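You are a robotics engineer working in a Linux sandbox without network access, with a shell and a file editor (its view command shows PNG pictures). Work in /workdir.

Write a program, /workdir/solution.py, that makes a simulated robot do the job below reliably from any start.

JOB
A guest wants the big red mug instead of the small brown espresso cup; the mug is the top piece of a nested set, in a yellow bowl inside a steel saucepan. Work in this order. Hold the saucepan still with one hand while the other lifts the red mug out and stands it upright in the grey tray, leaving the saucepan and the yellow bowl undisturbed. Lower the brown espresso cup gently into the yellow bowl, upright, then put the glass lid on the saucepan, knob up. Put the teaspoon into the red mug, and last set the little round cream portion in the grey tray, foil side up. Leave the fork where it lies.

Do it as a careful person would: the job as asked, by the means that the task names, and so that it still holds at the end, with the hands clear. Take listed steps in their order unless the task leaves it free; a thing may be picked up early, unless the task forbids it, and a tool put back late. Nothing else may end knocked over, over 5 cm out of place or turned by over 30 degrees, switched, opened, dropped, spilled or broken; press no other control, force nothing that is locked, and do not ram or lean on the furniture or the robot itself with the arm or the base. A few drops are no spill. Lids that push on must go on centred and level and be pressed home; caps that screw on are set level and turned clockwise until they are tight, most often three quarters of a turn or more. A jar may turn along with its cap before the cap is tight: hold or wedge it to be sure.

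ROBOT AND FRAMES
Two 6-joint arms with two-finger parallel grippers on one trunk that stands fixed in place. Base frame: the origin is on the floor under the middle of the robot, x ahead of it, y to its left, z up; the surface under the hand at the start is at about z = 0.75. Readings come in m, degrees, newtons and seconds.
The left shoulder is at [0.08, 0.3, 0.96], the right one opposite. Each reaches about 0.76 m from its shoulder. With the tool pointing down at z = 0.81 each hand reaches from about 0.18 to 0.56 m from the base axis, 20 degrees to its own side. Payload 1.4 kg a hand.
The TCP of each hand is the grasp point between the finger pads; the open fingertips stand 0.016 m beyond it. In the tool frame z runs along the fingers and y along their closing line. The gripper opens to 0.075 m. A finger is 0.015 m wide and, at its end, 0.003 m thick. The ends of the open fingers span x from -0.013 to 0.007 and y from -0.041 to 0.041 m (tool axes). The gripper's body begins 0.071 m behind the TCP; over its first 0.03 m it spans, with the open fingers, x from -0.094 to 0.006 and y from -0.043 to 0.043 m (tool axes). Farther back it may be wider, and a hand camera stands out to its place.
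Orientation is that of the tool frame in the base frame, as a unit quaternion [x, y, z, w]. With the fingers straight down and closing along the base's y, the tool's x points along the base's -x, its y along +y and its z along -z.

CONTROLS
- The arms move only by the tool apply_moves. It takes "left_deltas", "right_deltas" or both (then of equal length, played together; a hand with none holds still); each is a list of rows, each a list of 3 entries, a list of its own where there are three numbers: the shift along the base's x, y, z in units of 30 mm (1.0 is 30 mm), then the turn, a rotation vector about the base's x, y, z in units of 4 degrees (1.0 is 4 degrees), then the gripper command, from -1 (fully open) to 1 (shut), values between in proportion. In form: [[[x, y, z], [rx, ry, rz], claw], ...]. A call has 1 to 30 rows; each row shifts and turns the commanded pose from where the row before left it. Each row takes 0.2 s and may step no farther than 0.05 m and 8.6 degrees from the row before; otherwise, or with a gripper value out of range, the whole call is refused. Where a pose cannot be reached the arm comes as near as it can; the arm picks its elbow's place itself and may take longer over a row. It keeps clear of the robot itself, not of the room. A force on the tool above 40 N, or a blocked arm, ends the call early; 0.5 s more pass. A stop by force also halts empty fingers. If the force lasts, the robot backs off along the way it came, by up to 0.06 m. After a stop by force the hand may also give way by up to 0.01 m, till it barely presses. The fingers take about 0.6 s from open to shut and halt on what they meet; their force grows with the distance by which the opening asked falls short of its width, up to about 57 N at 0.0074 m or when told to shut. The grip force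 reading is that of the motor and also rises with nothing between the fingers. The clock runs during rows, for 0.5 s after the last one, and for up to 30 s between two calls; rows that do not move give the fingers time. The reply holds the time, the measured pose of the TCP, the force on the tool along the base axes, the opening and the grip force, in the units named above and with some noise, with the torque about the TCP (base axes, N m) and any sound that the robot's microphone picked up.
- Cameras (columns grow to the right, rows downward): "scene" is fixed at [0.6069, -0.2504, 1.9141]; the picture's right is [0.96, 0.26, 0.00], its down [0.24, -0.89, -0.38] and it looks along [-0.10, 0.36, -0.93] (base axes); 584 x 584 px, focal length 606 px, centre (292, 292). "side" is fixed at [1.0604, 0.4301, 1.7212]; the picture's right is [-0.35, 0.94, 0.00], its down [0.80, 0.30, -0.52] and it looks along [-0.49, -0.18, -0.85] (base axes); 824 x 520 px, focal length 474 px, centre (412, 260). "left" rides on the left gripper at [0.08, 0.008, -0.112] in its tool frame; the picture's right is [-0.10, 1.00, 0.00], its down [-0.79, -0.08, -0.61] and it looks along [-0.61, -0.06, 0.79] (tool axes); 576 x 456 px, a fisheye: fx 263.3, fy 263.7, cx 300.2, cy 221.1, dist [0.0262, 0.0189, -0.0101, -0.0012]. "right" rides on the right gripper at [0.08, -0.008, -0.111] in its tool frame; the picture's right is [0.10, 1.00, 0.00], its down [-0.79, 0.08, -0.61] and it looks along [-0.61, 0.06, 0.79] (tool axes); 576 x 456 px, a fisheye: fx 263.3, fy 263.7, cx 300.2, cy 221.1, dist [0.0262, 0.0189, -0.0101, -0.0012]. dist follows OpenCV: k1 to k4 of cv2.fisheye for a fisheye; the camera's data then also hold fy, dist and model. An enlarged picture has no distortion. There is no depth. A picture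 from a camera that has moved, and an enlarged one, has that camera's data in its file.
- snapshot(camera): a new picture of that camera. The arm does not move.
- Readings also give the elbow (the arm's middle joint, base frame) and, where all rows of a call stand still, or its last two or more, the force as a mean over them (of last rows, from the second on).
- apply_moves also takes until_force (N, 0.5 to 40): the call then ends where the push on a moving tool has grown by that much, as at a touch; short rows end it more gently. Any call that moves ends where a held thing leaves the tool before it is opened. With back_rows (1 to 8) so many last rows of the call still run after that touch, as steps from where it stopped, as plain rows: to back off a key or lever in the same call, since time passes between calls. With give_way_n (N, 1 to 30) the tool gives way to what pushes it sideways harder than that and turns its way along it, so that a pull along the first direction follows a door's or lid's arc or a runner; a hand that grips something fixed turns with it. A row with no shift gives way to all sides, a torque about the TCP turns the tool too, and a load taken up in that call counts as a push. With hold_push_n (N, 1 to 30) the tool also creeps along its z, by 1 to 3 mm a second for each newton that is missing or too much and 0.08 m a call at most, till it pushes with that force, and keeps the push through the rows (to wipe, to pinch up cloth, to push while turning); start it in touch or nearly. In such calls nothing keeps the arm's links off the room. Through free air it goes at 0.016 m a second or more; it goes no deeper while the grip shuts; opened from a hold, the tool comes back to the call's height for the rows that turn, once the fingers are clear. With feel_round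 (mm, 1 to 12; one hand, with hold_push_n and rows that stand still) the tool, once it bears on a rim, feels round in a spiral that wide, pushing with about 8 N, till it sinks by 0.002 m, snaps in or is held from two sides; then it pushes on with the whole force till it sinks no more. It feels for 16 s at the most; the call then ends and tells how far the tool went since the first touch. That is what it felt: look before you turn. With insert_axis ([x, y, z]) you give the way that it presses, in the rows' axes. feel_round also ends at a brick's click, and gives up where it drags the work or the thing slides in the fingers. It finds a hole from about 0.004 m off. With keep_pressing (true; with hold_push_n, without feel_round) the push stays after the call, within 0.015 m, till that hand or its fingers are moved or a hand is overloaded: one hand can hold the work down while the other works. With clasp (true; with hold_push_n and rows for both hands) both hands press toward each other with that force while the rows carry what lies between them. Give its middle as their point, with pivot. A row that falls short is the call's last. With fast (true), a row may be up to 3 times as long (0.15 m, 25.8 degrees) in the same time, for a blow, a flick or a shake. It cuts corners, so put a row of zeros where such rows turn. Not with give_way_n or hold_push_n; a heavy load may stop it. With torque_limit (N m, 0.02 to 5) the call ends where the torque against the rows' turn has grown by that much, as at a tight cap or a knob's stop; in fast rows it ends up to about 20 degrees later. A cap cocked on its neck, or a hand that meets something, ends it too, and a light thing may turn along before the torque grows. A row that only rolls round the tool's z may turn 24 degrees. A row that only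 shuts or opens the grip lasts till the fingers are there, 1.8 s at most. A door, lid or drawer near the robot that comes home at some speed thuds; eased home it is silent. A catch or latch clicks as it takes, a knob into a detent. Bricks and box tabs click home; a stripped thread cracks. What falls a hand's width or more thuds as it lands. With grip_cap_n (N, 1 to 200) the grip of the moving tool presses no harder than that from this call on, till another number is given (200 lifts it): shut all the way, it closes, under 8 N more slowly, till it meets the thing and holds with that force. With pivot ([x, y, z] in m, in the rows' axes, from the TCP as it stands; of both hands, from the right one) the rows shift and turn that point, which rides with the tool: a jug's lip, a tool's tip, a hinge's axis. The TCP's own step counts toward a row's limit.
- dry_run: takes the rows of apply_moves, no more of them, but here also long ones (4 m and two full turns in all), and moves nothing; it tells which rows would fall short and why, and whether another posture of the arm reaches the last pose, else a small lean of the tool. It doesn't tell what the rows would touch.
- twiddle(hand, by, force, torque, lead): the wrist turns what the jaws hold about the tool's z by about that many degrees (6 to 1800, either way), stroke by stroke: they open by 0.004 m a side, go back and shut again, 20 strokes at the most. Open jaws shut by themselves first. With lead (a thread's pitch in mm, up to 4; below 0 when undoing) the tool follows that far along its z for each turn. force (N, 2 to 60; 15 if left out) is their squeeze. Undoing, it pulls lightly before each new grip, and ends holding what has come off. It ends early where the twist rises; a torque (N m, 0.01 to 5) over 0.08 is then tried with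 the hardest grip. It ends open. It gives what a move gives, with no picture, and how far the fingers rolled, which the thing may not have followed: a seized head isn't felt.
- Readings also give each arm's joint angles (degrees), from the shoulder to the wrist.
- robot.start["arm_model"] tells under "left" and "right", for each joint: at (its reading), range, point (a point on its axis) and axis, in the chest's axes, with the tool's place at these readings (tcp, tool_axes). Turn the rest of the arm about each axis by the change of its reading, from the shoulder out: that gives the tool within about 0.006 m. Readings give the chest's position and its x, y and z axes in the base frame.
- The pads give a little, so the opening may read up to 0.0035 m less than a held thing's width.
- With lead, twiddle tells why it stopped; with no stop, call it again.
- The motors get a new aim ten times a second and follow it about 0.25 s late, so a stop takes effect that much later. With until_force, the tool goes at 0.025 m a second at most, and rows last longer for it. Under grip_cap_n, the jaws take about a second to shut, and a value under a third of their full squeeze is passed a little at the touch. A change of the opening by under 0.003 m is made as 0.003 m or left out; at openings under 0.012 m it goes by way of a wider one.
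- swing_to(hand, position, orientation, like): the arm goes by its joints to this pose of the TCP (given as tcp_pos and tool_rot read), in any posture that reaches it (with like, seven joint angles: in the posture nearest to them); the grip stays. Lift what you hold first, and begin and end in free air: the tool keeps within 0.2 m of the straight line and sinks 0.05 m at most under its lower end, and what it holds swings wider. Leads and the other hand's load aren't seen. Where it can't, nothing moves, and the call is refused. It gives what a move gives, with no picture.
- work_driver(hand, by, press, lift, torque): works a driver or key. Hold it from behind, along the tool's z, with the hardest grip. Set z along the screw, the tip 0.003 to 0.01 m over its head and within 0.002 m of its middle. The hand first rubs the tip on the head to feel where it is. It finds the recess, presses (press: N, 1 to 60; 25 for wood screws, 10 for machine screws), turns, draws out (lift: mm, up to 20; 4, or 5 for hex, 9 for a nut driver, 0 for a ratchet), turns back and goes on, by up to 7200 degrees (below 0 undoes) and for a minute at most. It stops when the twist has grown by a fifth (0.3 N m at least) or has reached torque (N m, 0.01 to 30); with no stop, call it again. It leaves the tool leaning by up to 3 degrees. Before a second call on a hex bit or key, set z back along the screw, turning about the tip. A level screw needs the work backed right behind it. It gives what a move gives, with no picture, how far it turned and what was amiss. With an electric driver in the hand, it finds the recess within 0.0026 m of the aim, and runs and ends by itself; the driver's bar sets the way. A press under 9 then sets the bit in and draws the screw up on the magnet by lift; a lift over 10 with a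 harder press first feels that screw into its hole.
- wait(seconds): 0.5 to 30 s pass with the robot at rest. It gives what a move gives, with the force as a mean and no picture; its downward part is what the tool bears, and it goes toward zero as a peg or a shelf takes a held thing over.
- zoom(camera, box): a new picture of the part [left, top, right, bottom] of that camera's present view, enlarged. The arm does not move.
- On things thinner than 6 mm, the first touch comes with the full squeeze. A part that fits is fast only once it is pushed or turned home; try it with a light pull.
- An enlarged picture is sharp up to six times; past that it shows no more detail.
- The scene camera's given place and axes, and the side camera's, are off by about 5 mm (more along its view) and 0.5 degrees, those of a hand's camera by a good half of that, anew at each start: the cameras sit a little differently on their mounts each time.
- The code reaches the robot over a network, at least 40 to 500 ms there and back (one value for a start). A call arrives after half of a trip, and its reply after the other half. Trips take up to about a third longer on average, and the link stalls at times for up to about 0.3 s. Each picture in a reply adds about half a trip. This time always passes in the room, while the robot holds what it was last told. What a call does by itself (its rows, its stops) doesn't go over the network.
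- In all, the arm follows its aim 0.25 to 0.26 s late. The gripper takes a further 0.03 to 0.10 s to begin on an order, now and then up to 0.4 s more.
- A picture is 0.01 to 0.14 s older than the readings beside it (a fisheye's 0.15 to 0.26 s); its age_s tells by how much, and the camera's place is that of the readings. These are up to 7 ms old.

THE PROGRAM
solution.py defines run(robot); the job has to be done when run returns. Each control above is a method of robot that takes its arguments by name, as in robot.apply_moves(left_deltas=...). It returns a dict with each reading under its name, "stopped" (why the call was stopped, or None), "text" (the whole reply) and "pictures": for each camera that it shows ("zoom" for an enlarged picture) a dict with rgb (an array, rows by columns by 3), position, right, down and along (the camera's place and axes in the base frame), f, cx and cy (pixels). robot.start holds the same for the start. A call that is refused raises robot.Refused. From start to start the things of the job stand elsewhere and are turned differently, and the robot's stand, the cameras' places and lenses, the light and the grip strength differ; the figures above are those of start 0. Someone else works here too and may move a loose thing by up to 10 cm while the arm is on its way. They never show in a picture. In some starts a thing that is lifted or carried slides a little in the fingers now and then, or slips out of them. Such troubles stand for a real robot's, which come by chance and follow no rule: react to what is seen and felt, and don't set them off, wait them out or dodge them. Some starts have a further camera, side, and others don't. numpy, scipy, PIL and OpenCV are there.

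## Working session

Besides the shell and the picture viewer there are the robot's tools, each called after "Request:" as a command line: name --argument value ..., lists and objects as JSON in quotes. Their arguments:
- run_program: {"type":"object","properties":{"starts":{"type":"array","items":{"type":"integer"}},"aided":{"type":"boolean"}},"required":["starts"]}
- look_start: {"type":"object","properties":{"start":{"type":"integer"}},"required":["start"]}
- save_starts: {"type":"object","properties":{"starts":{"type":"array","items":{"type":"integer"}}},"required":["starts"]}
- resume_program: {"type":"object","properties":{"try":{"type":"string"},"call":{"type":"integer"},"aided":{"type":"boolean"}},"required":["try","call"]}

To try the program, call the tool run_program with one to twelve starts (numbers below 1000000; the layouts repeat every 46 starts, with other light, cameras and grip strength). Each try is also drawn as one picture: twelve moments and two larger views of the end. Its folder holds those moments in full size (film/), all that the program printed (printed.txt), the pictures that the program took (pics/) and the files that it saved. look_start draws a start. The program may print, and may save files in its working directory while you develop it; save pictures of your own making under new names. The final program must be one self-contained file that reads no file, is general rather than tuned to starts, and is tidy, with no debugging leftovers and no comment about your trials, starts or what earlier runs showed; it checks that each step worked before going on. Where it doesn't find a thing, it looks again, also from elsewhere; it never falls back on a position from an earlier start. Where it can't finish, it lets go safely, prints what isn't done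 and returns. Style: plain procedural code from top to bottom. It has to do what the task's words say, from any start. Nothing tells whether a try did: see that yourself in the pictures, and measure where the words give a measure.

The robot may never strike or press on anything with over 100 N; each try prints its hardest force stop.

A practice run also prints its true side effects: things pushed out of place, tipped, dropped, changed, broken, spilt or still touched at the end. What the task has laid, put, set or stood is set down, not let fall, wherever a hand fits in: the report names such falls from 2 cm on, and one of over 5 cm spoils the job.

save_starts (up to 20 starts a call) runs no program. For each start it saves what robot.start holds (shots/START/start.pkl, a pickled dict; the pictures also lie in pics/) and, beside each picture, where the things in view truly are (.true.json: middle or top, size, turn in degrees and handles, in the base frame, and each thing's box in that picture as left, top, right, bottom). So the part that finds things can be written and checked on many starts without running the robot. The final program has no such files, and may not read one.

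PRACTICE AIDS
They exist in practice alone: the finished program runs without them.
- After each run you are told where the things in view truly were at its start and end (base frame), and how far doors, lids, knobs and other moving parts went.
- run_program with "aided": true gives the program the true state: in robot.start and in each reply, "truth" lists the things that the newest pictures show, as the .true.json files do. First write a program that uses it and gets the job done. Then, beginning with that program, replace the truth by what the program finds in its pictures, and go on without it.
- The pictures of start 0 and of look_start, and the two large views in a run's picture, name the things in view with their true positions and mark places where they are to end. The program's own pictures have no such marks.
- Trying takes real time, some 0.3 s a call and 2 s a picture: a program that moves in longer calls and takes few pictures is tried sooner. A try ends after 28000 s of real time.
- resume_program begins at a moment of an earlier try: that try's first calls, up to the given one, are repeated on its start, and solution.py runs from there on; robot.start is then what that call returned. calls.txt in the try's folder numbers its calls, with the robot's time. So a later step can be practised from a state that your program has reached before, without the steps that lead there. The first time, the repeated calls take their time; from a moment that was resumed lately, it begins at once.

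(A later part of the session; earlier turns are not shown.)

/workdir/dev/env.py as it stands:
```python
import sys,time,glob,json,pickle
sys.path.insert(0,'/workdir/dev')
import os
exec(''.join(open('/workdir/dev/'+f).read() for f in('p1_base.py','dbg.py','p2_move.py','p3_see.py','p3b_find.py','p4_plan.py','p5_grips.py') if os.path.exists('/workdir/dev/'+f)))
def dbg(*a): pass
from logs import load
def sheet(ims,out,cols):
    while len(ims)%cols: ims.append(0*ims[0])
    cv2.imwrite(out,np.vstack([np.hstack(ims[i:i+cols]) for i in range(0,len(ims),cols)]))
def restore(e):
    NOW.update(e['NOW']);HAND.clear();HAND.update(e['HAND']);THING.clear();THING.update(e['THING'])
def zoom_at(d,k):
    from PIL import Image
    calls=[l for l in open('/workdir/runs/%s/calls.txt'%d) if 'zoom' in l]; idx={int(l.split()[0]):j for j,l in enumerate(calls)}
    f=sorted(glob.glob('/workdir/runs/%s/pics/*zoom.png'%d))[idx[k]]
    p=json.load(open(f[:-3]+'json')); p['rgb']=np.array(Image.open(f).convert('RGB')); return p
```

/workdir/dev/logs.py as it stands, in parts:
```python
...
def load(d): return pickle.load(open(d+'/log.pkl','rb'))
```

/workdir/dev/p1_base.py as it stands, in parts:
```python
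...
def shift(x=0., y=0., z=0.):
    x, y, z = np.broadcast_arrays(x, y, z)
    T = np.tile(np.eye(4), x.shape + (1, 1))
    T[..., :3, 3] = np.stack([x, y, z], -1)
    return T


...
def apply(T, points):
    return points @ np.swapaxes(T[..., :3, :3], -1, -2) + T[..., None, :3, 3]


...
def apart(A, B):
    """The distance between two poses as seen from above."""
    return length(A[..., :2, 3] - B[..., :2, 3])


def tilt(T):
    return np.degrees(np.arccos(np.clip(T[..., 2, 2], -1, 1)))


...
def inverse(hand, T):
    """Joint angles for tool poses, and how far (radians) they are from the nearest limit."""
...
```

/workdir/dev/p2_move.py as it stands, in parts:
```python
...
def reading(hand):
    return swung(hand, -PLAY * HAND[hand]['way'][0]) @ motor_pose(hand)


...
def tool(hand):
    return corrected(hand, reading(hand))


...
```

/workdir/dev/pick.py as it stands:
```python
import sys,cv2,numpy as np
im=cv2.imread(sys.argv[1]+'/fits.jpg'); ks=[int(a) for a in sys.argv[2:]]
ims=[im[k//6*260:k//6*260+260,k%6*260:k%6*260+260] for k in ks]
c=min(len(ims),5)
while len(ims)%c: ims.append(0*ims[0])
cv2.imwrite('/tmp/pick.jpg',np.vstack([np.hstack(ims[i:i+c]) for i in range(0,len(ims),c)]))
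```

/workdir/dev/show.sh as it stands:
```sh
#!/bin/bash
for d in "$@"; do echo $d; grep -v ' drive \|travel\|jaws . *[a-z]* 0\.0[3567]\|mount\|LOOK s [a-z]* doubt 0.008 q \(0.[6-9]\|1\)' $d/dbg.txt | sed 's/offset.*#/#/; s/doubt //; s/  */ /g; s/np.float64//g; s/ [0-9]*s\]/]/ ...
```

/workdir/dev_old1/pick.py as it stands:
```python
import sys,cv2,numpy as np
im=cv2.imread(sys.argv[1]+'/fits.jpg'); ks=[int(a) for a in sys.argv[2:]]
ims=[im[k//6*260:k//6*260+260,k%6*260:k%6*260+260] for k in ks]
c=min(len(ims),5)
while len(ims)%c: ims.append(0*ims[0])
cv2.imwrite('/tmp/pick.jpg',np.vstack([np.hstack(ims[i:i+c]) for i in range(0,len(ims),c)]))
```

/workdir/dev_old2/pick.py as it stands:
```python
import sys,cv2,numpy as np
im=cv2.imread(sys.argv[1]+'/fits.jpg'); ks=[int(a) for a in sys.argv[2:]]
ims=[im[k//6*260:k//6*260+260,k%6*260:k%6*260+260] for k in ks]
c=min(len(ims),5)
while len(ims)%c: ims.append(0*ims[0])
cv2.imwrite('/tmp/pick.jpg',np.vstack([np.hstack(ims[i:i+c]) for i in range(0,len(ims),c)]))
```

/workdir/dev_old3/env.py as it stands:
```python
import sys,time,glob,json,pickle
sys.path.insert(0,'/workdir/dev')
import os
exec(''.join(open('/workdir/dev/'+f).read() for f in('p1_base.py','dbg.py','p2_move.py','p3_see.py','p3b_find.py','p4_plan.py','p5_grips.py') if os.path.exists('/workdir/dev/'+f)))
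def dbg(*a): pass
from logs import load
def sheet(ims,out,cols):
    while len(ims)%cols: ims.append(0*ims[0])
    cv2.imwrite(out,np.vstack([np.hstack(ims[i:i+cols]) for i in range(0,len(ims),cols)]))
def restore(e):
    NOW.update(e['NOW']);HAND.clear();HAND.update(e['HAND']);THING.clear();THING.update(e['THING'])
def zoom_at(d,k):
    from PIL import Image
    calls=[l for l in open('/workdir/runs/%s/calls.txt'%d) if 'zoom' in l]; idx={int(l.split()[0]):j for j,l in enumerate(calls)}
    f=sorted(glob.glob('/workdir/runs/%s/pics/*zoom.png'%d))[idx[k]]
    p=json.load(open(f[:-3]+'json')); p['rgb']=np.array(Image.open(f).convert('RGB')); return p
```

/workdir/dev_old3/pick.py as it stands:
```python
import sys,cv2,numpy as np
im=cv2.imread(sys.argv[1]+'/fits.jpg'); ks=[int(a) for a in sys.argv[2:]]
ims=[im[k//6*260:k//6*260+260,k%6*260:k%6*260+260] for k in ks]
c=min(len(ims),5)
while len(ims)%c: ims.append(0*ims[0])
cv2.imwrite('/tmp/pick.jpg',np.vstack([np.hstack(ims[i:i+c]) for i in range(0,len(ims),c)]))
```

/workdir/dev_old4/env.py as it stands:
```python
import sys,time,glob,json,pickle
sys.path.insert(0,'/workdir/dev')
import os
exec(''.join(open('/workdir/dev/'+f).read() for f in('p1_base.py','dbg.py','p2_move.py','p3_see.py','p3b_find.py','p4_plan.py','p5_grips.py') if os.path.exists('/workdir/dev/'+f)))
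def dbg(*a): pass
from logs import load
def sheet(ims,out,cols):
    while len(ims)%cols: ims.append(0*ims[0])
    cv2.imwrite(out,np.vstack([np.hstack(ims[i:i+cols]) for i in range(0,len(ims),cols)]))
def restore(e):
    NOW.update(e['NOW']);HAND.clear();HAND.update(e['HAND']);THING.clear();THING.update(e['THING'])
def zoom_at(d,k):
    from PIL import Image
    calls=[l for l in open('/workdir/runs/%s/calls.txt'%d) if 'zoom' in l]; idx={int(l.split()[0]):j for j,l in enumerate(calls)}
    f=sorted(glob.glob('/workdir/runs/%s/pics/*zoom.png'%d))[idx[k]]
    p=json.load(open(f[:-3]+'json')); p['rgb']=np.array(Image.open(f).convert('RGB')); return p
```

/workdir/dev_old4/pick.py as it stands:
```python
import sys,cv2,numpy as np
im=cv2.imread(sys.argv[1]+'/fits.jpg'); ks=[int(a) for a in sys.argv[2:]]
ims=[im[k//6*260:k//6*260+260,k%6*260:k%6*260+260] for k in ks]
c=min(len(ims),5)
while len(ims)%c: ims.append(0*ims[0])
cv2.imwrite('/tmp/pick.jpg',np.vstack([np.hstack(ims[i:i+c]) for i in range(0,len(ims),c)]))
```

```bash
cd /workdir; python3 dev/show.py runs/027_*
```

```text
## 027_start23

=mug[19 16s] H r mug d4 q.54 4,8,4/3,0,0 #16; H r mug d10 q.75 13,17,0/9,-7,-0 #17;  mug [.491 -.234 .754] y139 t0 | bowl [.545 .133 .754] y-173 t14; 
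=cup[89 173s]  cup [.538 .131 .766] y149 t7 | bowl [.545 .131 .754] y-174 t14; 
=lid[133 264s]  lid [.741 .327 .75] y95 t0; 
=lid[160 321s]  lid [.552 .13 .837] y65 t0; 
=spoon[206 412s]  spoon [.501 -.248 .816] y107 t79; 
=cream[258 512s]  cream [.432 -.327 .753] y30 t0; END 596
## 027_start24

=mug[19 16s] H r mug d4 q.63 4,7,0/-0,3,-0 #16; H r mug d10 q.73 10,13,-1/7,-3,-0 #17;  mug [.468 -.237 .754] y139 t0 | bowl [.545 .134 .754] y-176 t14; 
=cup[83 147s] touched early 10.3 [1.0, -.9, 6.9];  cup [.54 .137 .765] y142 t8; 
=lid[130 229s] L l lid d4 q.10 -1,2,-0/0,0,-0 #50; TROUBLE[140] left hand does not see lid where it was; L S lid d8 q.06 3,6,0/0,-0,-0 #54;  lid [.69 .431 .75] y-95 t0; 
=lid[153 266s]  lid [.553 .129 .838] y-126 t1;  lid [.552 .13 .836] y-126 t0; 
=spoon[199 348s] choose spoon [('left', (-8.62)), ('right', (-8.62))]; H l spoon d4 q.95 2,-1,-5/3,-7,3 #80;  spoon [.319 .427 .75] y118 t0; 
=spoon[245 419s] !![275] row 8 (left hand): held thing left tool; L S spoon d8 q.75 -2,-9,-38/-0,-0,-3 #97;  spoon [.315 .417 .75] y115 t0; 
=spoon[287 479s] !![328] row 5 (left hand): held thing left tool;  spoon [.47 -.241 .807] y151 t129; 
=cream[341 570s]  cream [.398 -.28 .753] y134 t0; END 647
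## 027_start27

=mug[19 16s] L r mug d4 q.76 8,13,4/0,1,0 #14; TROUBLE[45] mug has moved;  mug [.546 .189 .774] y-173 t11 | bowl [.545 .183 .754] y-173 t14; 
=mug[56 102s] L r mug d4 q.73 4,11,2/0,1,-0 #22; H r mug d4 q.61 8,6,-4/0,0,0 #24;  mug [.464 -.191 .754] y148 t0; 
=cup[103 202s]  cup [.538 .192 .765] y110 t5 | bowl [.547 .183 .754] y-178 t16; 
=lid[153 290s]  lid [.552 .178 .837] y-91 t0 | pan [.551 .178 .75] y179 t0;  cup [.538 .19 .765] y109 t6; 
=spoon[194 366s] H l spoon d4 q.86 -8,0,-1/1,0,-1 #80;  spoon [.472 -.203 .811] y142 t63; 
=cream[248 458s] put cream value -.17 [.423 -.284 .753] [-8. 40. 89. 56. -10. 71.];  cream [.431 -.272 .753] y-65 t0; END 538
## 027_start29
L S cream d8 q.32 1,-0,0/0,0,0 #6;+ 
=mug[21 16s] H r mug d4 q.61 10,6,0/3,-4,0 #18; H r mug d10 q.77 15,12,-2/7,-7,0 #19;  mug [.443 -.255 .754] y121 t0 | bowl [.548 .134 .754] y177 t13; 
=cup[89 161s] touched early 9.3 [-1.0, 1.3, 4.8];  cup [.547 .138 .766] y156 t10; 
=lid[140 254s]  lid [.551 .129 .836] y97 t0; 
=spoon[184 335s]  spoon [.449 -.271 .812] y112 t65; 
=cream[240 432s] L r cream d4 q.07 -1,-2,-3/-0,0,-0 #84; TROUBLE[250] right hand does not see cream where it was; L S cream d8 q.14 -7,-4,0/-0,-0,0 #89;++  cream [.343 -.116 .75] y149 t0; 
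=cream[265 476s]  cream [.487 -.321 .753] y44 t0; END 570
## 027_start30
L S spoon d8 q.36 3,-1,0/-0,-0,-1 #7; 
=mug[20 16s] H r mug d4 q.67 11,10,-2/5,-4,-0 #17; H r mug d10 q.67 12,9,-0/6,-7,-0 #18;  mug [.509 -.19 .754] y142 t0; 
=cup[83 149s]  cup [.525 .185 .763] y-169 t1; 
=lid[127 231s]  lid [.552 .181 .837] y165 t0; 
=spoon[169 310s] L l mug d5 q.60 0,1,9/-2,-1,-0 #75;  spoon [.519 -.199 .814] y130 t71; 
=cream[222 405s] cream true 7 vs 2;  cream [.505 -.288 .753] y75 t0; END 490
## 027_start31

=mug[19 16s]  mug [.462 -.126 .754] y126 t0 | bowl [.546 .133 .754] y171 t16; 
=cup[84 153s] touched early 10.2 [3.2, -1.1, 6.9];  cup [.543 .139 .765] y116 t9; 
=lid[129 236s] TROUBLE[146] left hand does not get where it is sent; 
=lid[158 291s] TROUBLE[173] left hand does not get where it is sent; 
=lid[185 344s] L l lid d4 q.56 7,5,-0/0,-0,0 #72;  lid [.73 .301 .75] y-158 t0; 
=lid[217 403s]  lid [.551 .13 .837] y-175 t1; 
=spoon[263 485s]  spoon [.474 -.137 .812] y138 t65; 
=cream[313 571s]  mug [.463 -.13 .754] y127 t0 | tray [.461 -.15 .75] y-89 t0 | cream [.391 -.178 .753] y-34 t0 | spoon [.475 -.14 .812] y139 t64; END 643
## 027_start32
L S spoon d8 q.51 3,-1,0/-0,-0,0 #7; 
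=mug[20 16s] H r mug d4 q.66 13,0,-1/-1,-6,-0 #19; H r mug d10 q.85 19,2,-2/1,-11,0 #20;  mug [.421 -.188 .754] y125 t0 | bowl [.495 .184 .754] y-175 t15; 
=cup[83 164s] H l cup d4 q.54 -2,3,-5/-4,-9,-0 #38; H l cup d10 q.78 14,-7,-12/-8,-16,0 #39; touched early 10.0 [2.6, -1.2, 4.6];  cup [.486 .189 .765] y152 t7; 
=lid[128 254s] touched early 10.4 [-8.6, 2.3, 5.0]; lid off [7.8 -1.2 .];  lid [.507 .179 .839] y-111 t2 | pan [.504 .179 .75] y180 t0; lid off [3.2 -.3 .];  lid [.504 .179 .838] y-111 t1;  cup [.49 .188 .765] y152 t7 | bowl [.499 .182 .754] y-175 t15; 
=spoon[176 348s] choose spoon [('left', (-.81)), ('right', (-8.62))]; H l spoon d4 q.50 -7,1,-1/2,-1,-0 #74; H l spoon d10 q.33 -2,19,9/-16,8,-2 #75; H l spoon d4 q.96 2,0,-9/-0,-0,-1 #76; spoon true 9 vs 1; L S spoon d8 q.91 -2,-2,17/-0,-1,1 #82;  spoon [.318 .35 .75] y-59 t0; 
=spoon[228 440s]  spoon [.436 -.199 .815] y131 t70; 
=cream[280 538s] L r tray d14 q.51 -11,-7,-4/-1,1,-0 #102; L r tray d5 q.38 -3,-3,0/0,0,0 #104;  cream [.374 -.262 .753] y34 t0; END 618
## 027_start34

=mug[19 16s] L r mug d4 q.71 4,8,-1/-0,1,-0 #15; !![55] row 9 (right hand): held thing left tool; L S mug d8 q.94 14,-22,-70/-7,2,-7 #16;  mug [.581 .142 .772] y-178 t18 | bowl [.555 .127 .753] y-162 t22; 
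=mug[69 142s] H r mug d4 q.86 7,4,-2/3,-4,0 #27;  mug [.474 -.184 .754] y145 t0 | bowl [.551 .131 .753] y-165 t22; 
=cup[120 257s] L s bowl d14 q.41 0,-1,0/-12,7,-0 #40; H l cup d4 q.99 1,0,9/2,-6,-0 #46; H l cup d4 q.96 1,0,9/1,-4,-0 #48;  pan [.551 .132 .75] y-179 t0 | cup [.564 .152 .761] y19 t6 | bowl [.551 .133 .753] y-164 t22; 
=lid[167 359s] TROUBLE[181] lid is not between fingers; L S lid d8 q.80 26,-1,0/-0,-0,0 #66;  lid [.818 .351 .75] y-31 t0; 
=lid[194 415s] grip left lid value -8.20 [3. 83. 6. 51. -1. -1.]; TROUBLE[199] left hand has no way to lid; 
=lid[210 451s] grip left lid value -8.20 [3. 83. 6. 51. -1. -1.]; TROUBLE[216] left hand has no way to lid; 
=lid[227 489s] grip left lid value -8.20 [3. 83. 6. 51. -1. -1.]; TROUBLE[232] left hand has no way to lid; END 526
## 027_start35
L S spoon d8 q.40 1,-1,0/0,0,-4 #7; 
=mug[20 16s]  mug [.469 -.059 .754] y149 t0 | bowl [.495 .183 .754] y-173 t15; 
=cup[78 148s]  cup [.49 .188 .765] y154 t9; 
=lid[122 230s] !![141] row 5 (left hand): held thing left tool; L S lid d8 q.08 26,14,-139/-1,6,-0 #59;  lid [.715 .378 .75] y11 t0; 
=lid[157 291s]  lid [.501 .18 .836] y-8 t0; 
=spoon[200 375s] L l mug d5 q.77 -3,0,8/1,-0,-0 #89;  spoon [.476 -.068 .814] y126 t75; 
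=cream[254 469s] put cream value -.23 [.39 -.148 .753] [22. 33. 97. 44. 6. 59.];  cream [.395 -.138 .753] y-158 t0; END 552
## 027_start37

=mug[19 15s] H r mug d10 q.80 5,2,0/3,-7,-0 #19;  mug [.502 -.204 .754] y166 t0 | bowl [.545 .133 .754] y-171 t16; 
=cup[81 143s]  cup [.535 .139 .764] y-180 t8; 
=lid[129 224s] touched early 10.6 [-1.6, .5, 1.5]; lid off [15. -6.4 .];  lid [.563 .124 .842] y-22 t3 | pan [.551 .128 .75] y-180 t0;  lid [.551 .128 .836] y-23 t0;  cup [.537 .138 .764] y-179 t8 | bowl [.547 .131 .754] y-172 t17; 
=spoon[187 315s]  mug [.499 -.201 .754] y161 t0 | spoon [.516 -.215 .816] y140 t70; 
=cream[243 402s]  cream [.445 -.294 .753] y-170 t0; END 468
## 027_start38
L S cream d8 q.38 -1,-2,0/0,-0,0 #6; 
=mug[20 17s] H r mug d4 q.56 6,10,1/2,2,0 #18; H r mug d10 q.71 12,16,-1/7,-4,0 #19;  mug [.499 -.214 .754] y127 t0 | bowl [.545 .134 .754] y-176 t14; 
=cup[89 178s] touched early 10.6 [.9, .0, 6.5];  cup [.54 .137 .765] y146 t10; 
=lid[128 266s] touched early 9.4 [-3.8, .2, 3.1]; lid off [6.3 -4.8 .];  lid [.555 .125 .84] y-51 t2 | pan [.553 .128 .75] y-180 t0;  lid [.551 .128 .838] y-51 t0;  cup [.543 .135 .765] y147 t10 | bowl [.548 .131 .754] y-175 t15; 
=spoon[180 372s] L l spoon d4 q.89 7,1,-2/0,0,-1 #70;  spoon [.506 -.229 .814] y129 t67; 
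=cream[232 478s] H r cream d10 q.81 7,-4,-8/11,-1,-0 #88; H r cream d10 q.74 2,-4,-2/8,-1,-0 #91; L r tray d5 q.54 -1,-2,0/-0,0,0 #92; cream true 13 vs 8; TROUBLE[261] right hand does not get where it is sent;  mug [.486 -.206 .754] y123 t0 | cream [.432 -.565 .825] y139 t21 | spoon [.485 -.212 .807] y117 t56; 
=cream[272 574s] H r cream d4 q.75 -3,-0,1/2,-7,0 #97; L r tray d14 q.49 -9,1,-6/2,2,-1 #98; TROUBLE[276] right hand does not see tray where it was;  cream [.341 -.503 .897] y-130 t22; 
=cream[285 603s] cream true 13 vs 2;  mug [.489 -.205 .754] y123 t0 | tray [.483 -.232 .75] y-121 t0 | cream [.426 -.27 .753] y-112 t0 | spoon [.487 -.211 .807] y116 t55; END 646
## 027_start39

=mug[19 16s] L r mug d6 q.77 -11,-8,0/-4,3,-0 #22;  mug [.395 -.196 .754] y-173 t0 | bowl [.546 .133 .754] y-172 t17; 
=cup[87 155s]  cup [.538 .141 .764] y155 t6; 
=lid[130 234s]  lid [.55 .131 .837] y133 t0; 
=spoon[179 319s] choose spoon [('left', (-.21)), ('right', (-8.62))]; L l spoon d8 q.52 -8,-4,-0/-0,0,1 #69; H l spoon d4 q.89 10,6,-9/1,3,2 #70;  spoon [.306 .321 .75] y79 t0; 
=spoon[227 393s] H l spoon d4 q.74 -7,7,-2/-2,-3,-1 #82;  spoon [.402 -.21 .812] y126 t65; 
=cream[284 489s]  cream [.338 -.289 .753] y-110 t0; END 565
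```

```bash
cd /workdir; f(){ awk '/===== lid/{p=1} /TROUBLE|lid off/{if(p){print; exit}} p' runs/$1/dbg.txt | cut -c1-175 | sed 's/  */ /g; s/doubt 0.0/d/; s/\[ /[/g; s/0\./\./g' ; echo; }; f 027_start34; f 027_start31 | tail -16; f 027_start23 | head -24 | tail -14
```

```text
[167 359s] ===== lid
[167 359s] choose lid [('left', np.float64(.95)), ('right', np.float64(-18.0))]
[167 359s] grip left lid value .95 [4. 85. 14. 16. 1. 3.]
[168 370s] jaws left .075 .075 .1
[168 370s] travel left height .984 .874 space .050 1
[170 380s] drive l 41 at [.715 .351 .872] miss [2.7 .6 2.2] [.8 -.2 .2] bias [-2. . -3.] elb 59 F [-8.8, -.5, .3] 
[171 380s] mount left [1. . 1.3] .7593877644954518
[171 380s] LOOK l lid d14 q .84 [3.5 -1.7 -11.6] [-1.4 1. -. ] offset [-7. -3. .] #59
[172 382s] jaws left .075 .075 .0
[172 382s] grip left lid value .68 [4. 79. 27. 11. 1. 1.]
[173 385s] drive l 9 at [.732 .353 .848] miss [-.3 -1.9 .1] [-.1 .7 -.2] bias [1. 1. -.] elb 49 F [-8.7, -.1, 1.2] 
[174 385s] LOOK l lid d04 q .72 [.9 .5 -.3] [-.1 .3 . ] offset [-13. 5. 11.] #60
[175 389s] drive l 7 at [.755 .351 .83 ] miss [-2.1 .2 -2.4] [-.2 .1 -. ] bias [1. -1. -.] elb 33 F [-7.9, .7, 1.6] 
[176 390s] drive l 2 at [.753 .35 .829] miss [-.2 1.5 -.6] [.3 -.1 .2] bias [-1. -1. -3.] elb 34 F [5.1, .8, -1.1] 
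[177 390s] LOOK l lid d04 q .86 [-.2 -.6 1.4] [-.1 -.2 -. ] offset [-14. 4. 11.] #61
[178 393s] drive l 5 at [.762 .353 .807] miss [1.2 -1.5 2. ] [. -.4 -.4] bias [-1. 1. -3.] elb 26 F [-8.2, .1, 1.7] 
[179 394s] drive l 2 at [.764 .35 .809] miss [-.4 .9 -.3] [.2 .1 .2] bias [-. -1. -1.] elb 26 F [6.0, 2.2, -.9] 
[180 394s] LOOK l lid d04 q .82 [.4 .4 -.2] [.1 -.1 -. ] offset [-14. 5. 9.] #62
[181 397s] jaws left 0 .0 32.0
[181 397s] TROUBLE the lid is not between the fingers

[134 256s] LOOK l lid d14 q .79 [1.7 1.3 2.3] [3.7 -.1 . ] offset [-13. 12. 12.] #48
[135 258s] jaws left .075 .075 .0
[135 258s] grip left lid value .79 [-. 88. 9. 19. -2. 3.]
[136 261s] drive l 10 at [.745 .308 .844] miss [-1.3 1.7 -3.7] [.1 .5 -.3] bias [1. -1. 5.] elb 42 F [-8.6, .5, 1.9] 
[137 262s] drive l 2 at [.743 .308 .841] miss [.4 1.3 -.7] [.1 .1 .5] bias [. 1. 1.] elb 42 F [-.1, -.1, 1.3] 
[138 262s] LOOK l lid d04 q .82 [-.4 .1 -.6] [.1 .5 . ] offset [-15. 9. 1.] #49
[139 265s] drive l 7 at [.764 .311 .819] miss [.7 -1.9 .5] [-.4 -.2 -.2] bias [1. 2. .] elb 25 F [-7.5, .2, 1.4] 
[140 266s] drive l 2 at [.766 .309 .818] miss [-1.6 -.2 1.7] [.1 -.1 .1] bias [1. . 1.] elb 22 F [-15.7, .3, 2.9] 
[141 267s] drive l 2 at [.764 .309 .818] miss [.5 .4 1.6] [. -.2 -.3] bias [-. -. 2.] elb 24 F [16.9, -.6, -3.6] 
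[142 267s] LOOK l lid d04 q .87 [1.3 1.7 1.8] [. -.3 . ] offset [-15. 9. 11.] #50
[143 270s] drive l 5 at [.765 .308 .778] miss [9.5 1.4 22.4] [-.1 -3.2 .2] bias [. . 4.] elb 7 F [-7.2, -.6, 2.2] 
[144 272s] drive l 7 at [.784 .309 .828] miss [-9.3 -.1 -27.1] [. 3.7 -.1] bias [1. 2. 26.] elb 6 F [7.6, -.6, -3.1] 
[145 274s] drive l 8 at [.773 .311 .794] miss [1.6 -1.6 6.6] [.2 -.6 .1] bias [. 2. -1.] elb 6 F [-2.3, .0, 1.5] 
[146 276s] drive l 3 at [.779 .311 .818] miss [-4.6 -1.8 -17.5] [-.1 1.4 -.2] bias [2. . 6.] elb 6 F [2.4, .2, .7] 
[146 276s] TROUBLE the left hand does not get where it is sent

[139 288s] drive l 8 at [.77 .328 .845] miss [-1.5 .7 -1.5] [. .6 .3] bias [2. -1. 2.] elb 46 F [-9.8, -1.5, 1.2] 
[140 290s] drive l 2 at [.768 .329 .843] miss [.5 -.3 .7] [-. -.4 -. ] bias [1. -1. .] elb 46 F [.6, -.5, -.8] 
[141 290s] LOOK l lid d04 q .79 [. -1.1 1.5] [.1 .1 -. ] offset [8. . -8.] #50
[142 293s] drive l 6 at [.79 .33 .825] miss [-1. . -1.5] [-.4 .7 -.1] bias [1. -1. 1.] elb 33 F [-9.7, .3, 2.0] 
[143 293s] LOOK l lid d04 q .79 [-. -.1 .1] [-.1 -.4 -. ] offset [8. 1. -1.] #51
[144 296s] drive l 5 at [.801 .33 .803] miss [-.6 1.3 .9] [.3 -.2 .3] bias [. -1. -1.] elb 23 F [-12.7, -.8, 2.5] 
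[145 296s] LOOK l lid d04 q .84 [.3 -.9 .2] [.1 .3 -. ] offset [8. 1. -1.] #52
[146 299s] jaws left 0 .04 58.6
[147 304s] drive l 20 at [.736 .329 .802] miss [-.5 -.7 -.2] [.1 .1 -.1] bias [-. . .] elb 62 F [6.9, -.2, -1.9] contact
[148 305s] drive l 1 at [.736 .331 .802] miss [-.1 . .6] [-.1 -. .1] bias [-. . .] elb 62 F [4.5, .3, .3] contact
[149 306s] jaws left .075 .075 .2
[150 308s] drive l 8 at [.725 .33 .816] miss [.4 -.1 4.1] [-.1 -.3 -.1] bias [-. . .] elb 67 F [11.1, .8, -4.6] 
[151 311s] drive l 8 at [.699 .329 .871] miss [-1.3 -.6 -2.3] [-.1 .2 -.2] bias [. . 4.] elb 76 F [5.3, .3, -1.4] 
[151 311s] travel left height .871 .980 space .050 1
```

```bash
cd /workdir; cat > /tmp/t13.py <<'EOF'
exec(open('/workdir/dev/env.py').read()); exec(open('/workdir/dev/p6_job.py').read())
import re
for d in sorted(glob.glob('/workdir/runs/02[2467]_*')):
    try: L=[e for e in load(d) if e['kind']=='look' and e['name']=='lid' and e['hand']=='left' and e['pic'] is not None and e['doubt']>0]
    except Exception: continue
    txt=open(d+'/dbg.txt').read()
    for m in re.finditer(r'\[(\d+) \d+s\] jaws left 0 (\S+) (\S+)',txt):
        c=[e for e in L if 0<int(m[1])-e['call']<6]
        if not c: continue
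        e=c[-1]; restore(e); G=np.linalg.inv(e['found'])@tool('left'); knob=apply(np.linalg.inv(G),np.array([[0,0,.054]]))[0]
        far=apart(e['truth']['lid'],shift(.06,.3,0))
        if far<.715: continue
        T=reading('left'); q=np.degrees(inverse('left',T)[0]); cam=apply(G,np.array([[.08,0,-.112]]))[0]
        print(d[-11:],'true %.3f read %.3f'%(far,apart(T@shift(*knob),shift(.06,.3,0))),'knob in tool',np.round(knob*1e3),'pitch %.0f/%.0f elbow %.0f cam z %.0f'%(180-tilt(G),180-tilt(T),q[2],cam[2]*1e3),'w',m[2])
EOF
python3 /tmp/t13.py
```

```text
022_start25 true 0.760 read 0.761 knob in tool [-7. -0. 24.] pitch 66/70 elbow 24 cam z 30 w 0.0
022_start33 true 0.731 read 0.731 knob in tool [-10.   1.   4.] pitch 63/68 elbow 32 cam z 25 w 0.0403
022_start33 true 0.732 read 0.733 knob in tool [-6. -1.  0.] pitch 64/69 elbow 27 cam z 25 w 0.0398
022_start42 true 0.743 read 0.744 knob in tool [-6. -1.  8.] pitch 66/69 elbow 23 cam z 24 w 0.0403
/024_start1 true 0.715 read 0.715 knob in tool [-7.  1. -1.] pitch 62/65 elbow 33 cam z 30 w 0.04
/024_start3 true 0.744 read 0.742 knob in tool [-7.  3. 21.] pitch 62/67 elbow 31 cam z 41 w 0.0385
024_start36 true 0.751 read 0.754 knob in tool [-4.  0. 19.] pitch 68/69 elbow 22 cam z 25 w 0.0397
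026_start11 true 0.726 read 0.728 knob in tool [-10.  -0.   3.] pitch 61/65 elbow 28 cam z 30 w 0.04
026_start52 true 0.726 read 0.726 knob in tool [-7. -1.  2.] pitch 62/65 elbow 27 cam z 31 w 0.04
026_start53 true 0.735 read 0.734 knob in tool [-7. -1.  4.] pitch 66/69 elbow 29 cam z 23 w 0.0401
026_start71 true 0.760 read 0.761 knob in tool [-7. -0. 21.] pitch 68/72 elbow 24 cam z 24 w 0.0395
027_start23 true 0.745 read 0.745 knob in tool [-6.  0. 11.] pitch 66/68 elbow 23 cam z 25 w 0.04
027_start27 true 0.726 read 0.731 knob in tool [-5. -0.  3.] pitch 66/65 elbow 21 cam z 23 w 0.0401
027_start29 true 0.723 read 0.731 knob in tool [-5.  2.  4.] pitch 66/65 elbow 21 cam z 23 w 0.04
027_start31 true 0.727 read 0.744 knob in tool [-7.  4. 10.] pitch 66/64 elbow 6 cam z 23 w 0.0401
027_start34 true 0.734 read 0.742 knob in tool [-4.  1. 23.] pitch 66/64 elbow 26 cam z 32 w 0.0
027_start37 true 0.719 read 0.719 knob in tool [-7.  0. -2.] pitch 62/66 elbow 32 cam z 28 w 0.0395
```

```bash
cd /workdir; f(){ awk '/===== cream/{p=1} /TROUBLE|truth/{if(p){print; exit}} p' runs/$1/dbg.txt | cut -c1-175 | sed 's/  */ /g; s/doubt 0.0/d/; s/\[ /[/g; s/0\./\./g' ; echo; }; f 027_start38 | tail -22;  f 027_start31 | grep -v "LOOK S" | tail -22; python3 dev/pick.py runs/027_start38 86 87 88 89 90 91 92 93 98 99
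```

```text
[248 519s] drive r 2 at [.262 -.017 .774] miss [-1.5 -.6 -1.3] [.1 .1 .1] bias [2. 1. 1.] elb 93 F [.8, .3, -1.2] 
[249 522s] jaws right 0 .0391 6.0
[250 524s] drive r 6 at [.263 -.015 .783] miss [-.2 -.4 3.3] [-.1 .1 -.2] bias [3. 1. -.] elb 92 F [1.2, 1.1, -3.4] 
[251 526s] drive r 9 at [.262 -.016 .815] miss [-. -.3 -.5] [. .1 .2] bias [2. 1. 3.] elb 90 F [1.2, 1.2, -1.8] 
[252 526s] HOLD r cream d04 q .95 [2. -.1 .2] [-.5 .8 . ] offset [7. 2. -1.] #86
[252 526s] put cream value .09 [.533 -.292 .753] [-. 6. 47. 69. 4. 35.]
[252 526s] travel right height .965 .965 space .045 31
[254 539s] drive r 46 at [.507 -.289 .967] miss [-.6 -.5 -1.8] [.4 -.2 -.1] bias [2. 1. 3.] elb 28 F [7.0, -.6, 3.9] 
[255 541s] drive r 9 at [.532 -.29 .859] miss [-.6 .3 -1.5] [-.3 -.1 .1] bias [2. . 1.] elb 43 F [-1.3, -.1, 1.1] 
[256 541s] HOLD r cream d04 q .70 [2. -.3 -2.4] [-1.8 -.2 . ] offset [7. 2. -1.] #87
[256 541s] HOLD r cream d10 q .81 [7.3 -4.2 -8. ] [11.3 -.8 -. ] offset [7. 2. -1.] #88
[256 541s] LOOK r tray d14 q .60 [-4.5 -1.9 -3.3] [-1.3 1.9 -.1] offset [7. 2. -1.] #89
[257 547s] drive r 12 at [.523 -.279 .821] miss [1.7 -.3 2.2] [-.2 -.2 -.3] bias [1. . -1.] elb 47 F [-1.8, -2.5, -.1] 
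[258 548s] drive r 2 at [.525 -.279 .823] miss [-.6 -.1 .4] [.3 .1 .2] bias [3. . 2.] elb 46 F [-6.5, -1.2, -.4] 
[259 548s] HOLD r cream d04 q .68 [-.3 -1.9 .2] [4.7 2.4 -. ] offset [8. 2. 3.] #90
[259 548s] HOLD r cream d10 q .74 [1.8 -4. -2.2] [8. -1. -.] offset [8. 2. 3.] #91
[259 548s] LOOK r tray d05 q .54 [-1.2 -1.7 .1] [-.5 .5 . ] offset [8. 2. 3.] #92
[259 548s] tilts cream true 13 believed 8
[260 554s] drive r 10 at [.531 -.276 .808] miss [-8.2 5.3 -13.5] [.1 2. .3] bias [2. -. 2.] elb 43 F [-3.2, -1.8, 3.5] 
[261 556s] drive r 5 at [.532 -.275 .808] miss [-8.5 4.6 -12.8] [.7 2.2 .3] bias [-6. 5. -11.] elb 43 F [6.3, -2.1, 9.8] 
[261 556s] TROUBLE the right hand does not get where it is sent

[332 614s] drive r 20 at [.373 -.172 .918] miss [1.9 -. . ] [-.1 -.7 . ] bias [1. 1. 1.] elb 109 F [-3.5, -1.5, -1.3] 
[333 616s] drive r 6 at [.377 -.171 .857] miss [-1.8 -1.2 -1.1] [-.2 .3 -.4] bias [3. 1. 1.] elb 119 F [.8, -.6, 1.9] 
[334 616s] HOLD r cream d04 q .95 [1.7 -.5 -2.3] [-5.5 -.3 . ] offset [-4. -3. -1.] #115
[334 616s] LOOK r tray d14 q .87 [-1.9 -4.8 -4.1] [-.5 2.5 -.1] offset [-4. -3. -1.] #116
[335 620s] drive r 9 at [.373 -.176 .818] miss [.2 1.9 -.5] [.5 .2 .4] bias [1. -1. -.] elb 123 F [-.8, .8, 2.4] 
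[336 620s] HOLD r cream d04 q .90 [-. -.1 .3] [-1.4 -.1 . ] offset [-7. 1. -.] #117
[336 620s] LOOK r tray d05 q .84 [-.3 .7 .4] [.1 .1 .3] offset [-7. 1. -.] #118
[336 620s] tilts cream true 6 believed 2
[337 623s] drive r 8 at [.374 -.175 .789] miss [-.7 .4 .1] [-.2 -.3 . ] bias [2. 1. -1.] elb 124 F [-1.4, .5, 3.1] 
[338 625s] drive r 6 at [.373 -.173 .777] miss [.1 -1.7 .1] [-. .1 -.1] bias [1. 2. -1.] elb 125 F [-1.4, -1.4, 3.4] contact
[339 626s] drive r 1 at [.374 -.172 .777] miss [-.2 -2.5 -3.5] [-.2 .4 -.2] bias [1. 2. -1.] elb 126 F [-.6, -.3, 5.3] contact
[340 627s] drive r 1 at [.373 -.172 .776] miss [-4.3 -4.2 -6.3] [-.7 1.4 -.3] bias [1. 2. -1.] elb 126 F [-.8, .7, 5.0] contact
[340 627s] touched early -1.7 [-.8, .7, 5.0]
[341 628s] drive r 1 at [.373 -.172 .776] miss [.3 -1.3 -.5] [-.1 .1 -.1] bias [1. 2. -1.] elb 126 F [-1.2, -1.9, .0] contact
[342 628s] jaws right .06 .0598 .0
[343 631s] drive r 9 at [.37 -.17 .8 ] miss [-.9 -1.6 1.4] [-.2 .2 -. ] bias [1. 2. -1.] elb 126 F [2.6, .4, -1.9] 
[344 634s] drive r 9 at [.353 -.176 .865] miss [1.9 1. 1.4] [-. . .] bias [-. . 1.] elb 124 F [.9, .9, -2.4] 
[344 634s] travel right height .880 .980 space .050 4
[346 643s] drive r 39 at [.092 -.659 .981] miss [-2. -1. -.6] [-.3 -.2 .1] bias [2. 1. 2.] elb 92 F [.4, 3.5, -2.4] 
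[352 643s] mouth .45
[352 643s] truth | mug [.463 -.13 .754] y127 t0 | tray [.461 -.15 .75 ] y-89 t0 | cream [.391 -.178 .753] y-34 t0 | spoon [.475 -.14 .812] y139 t64
```

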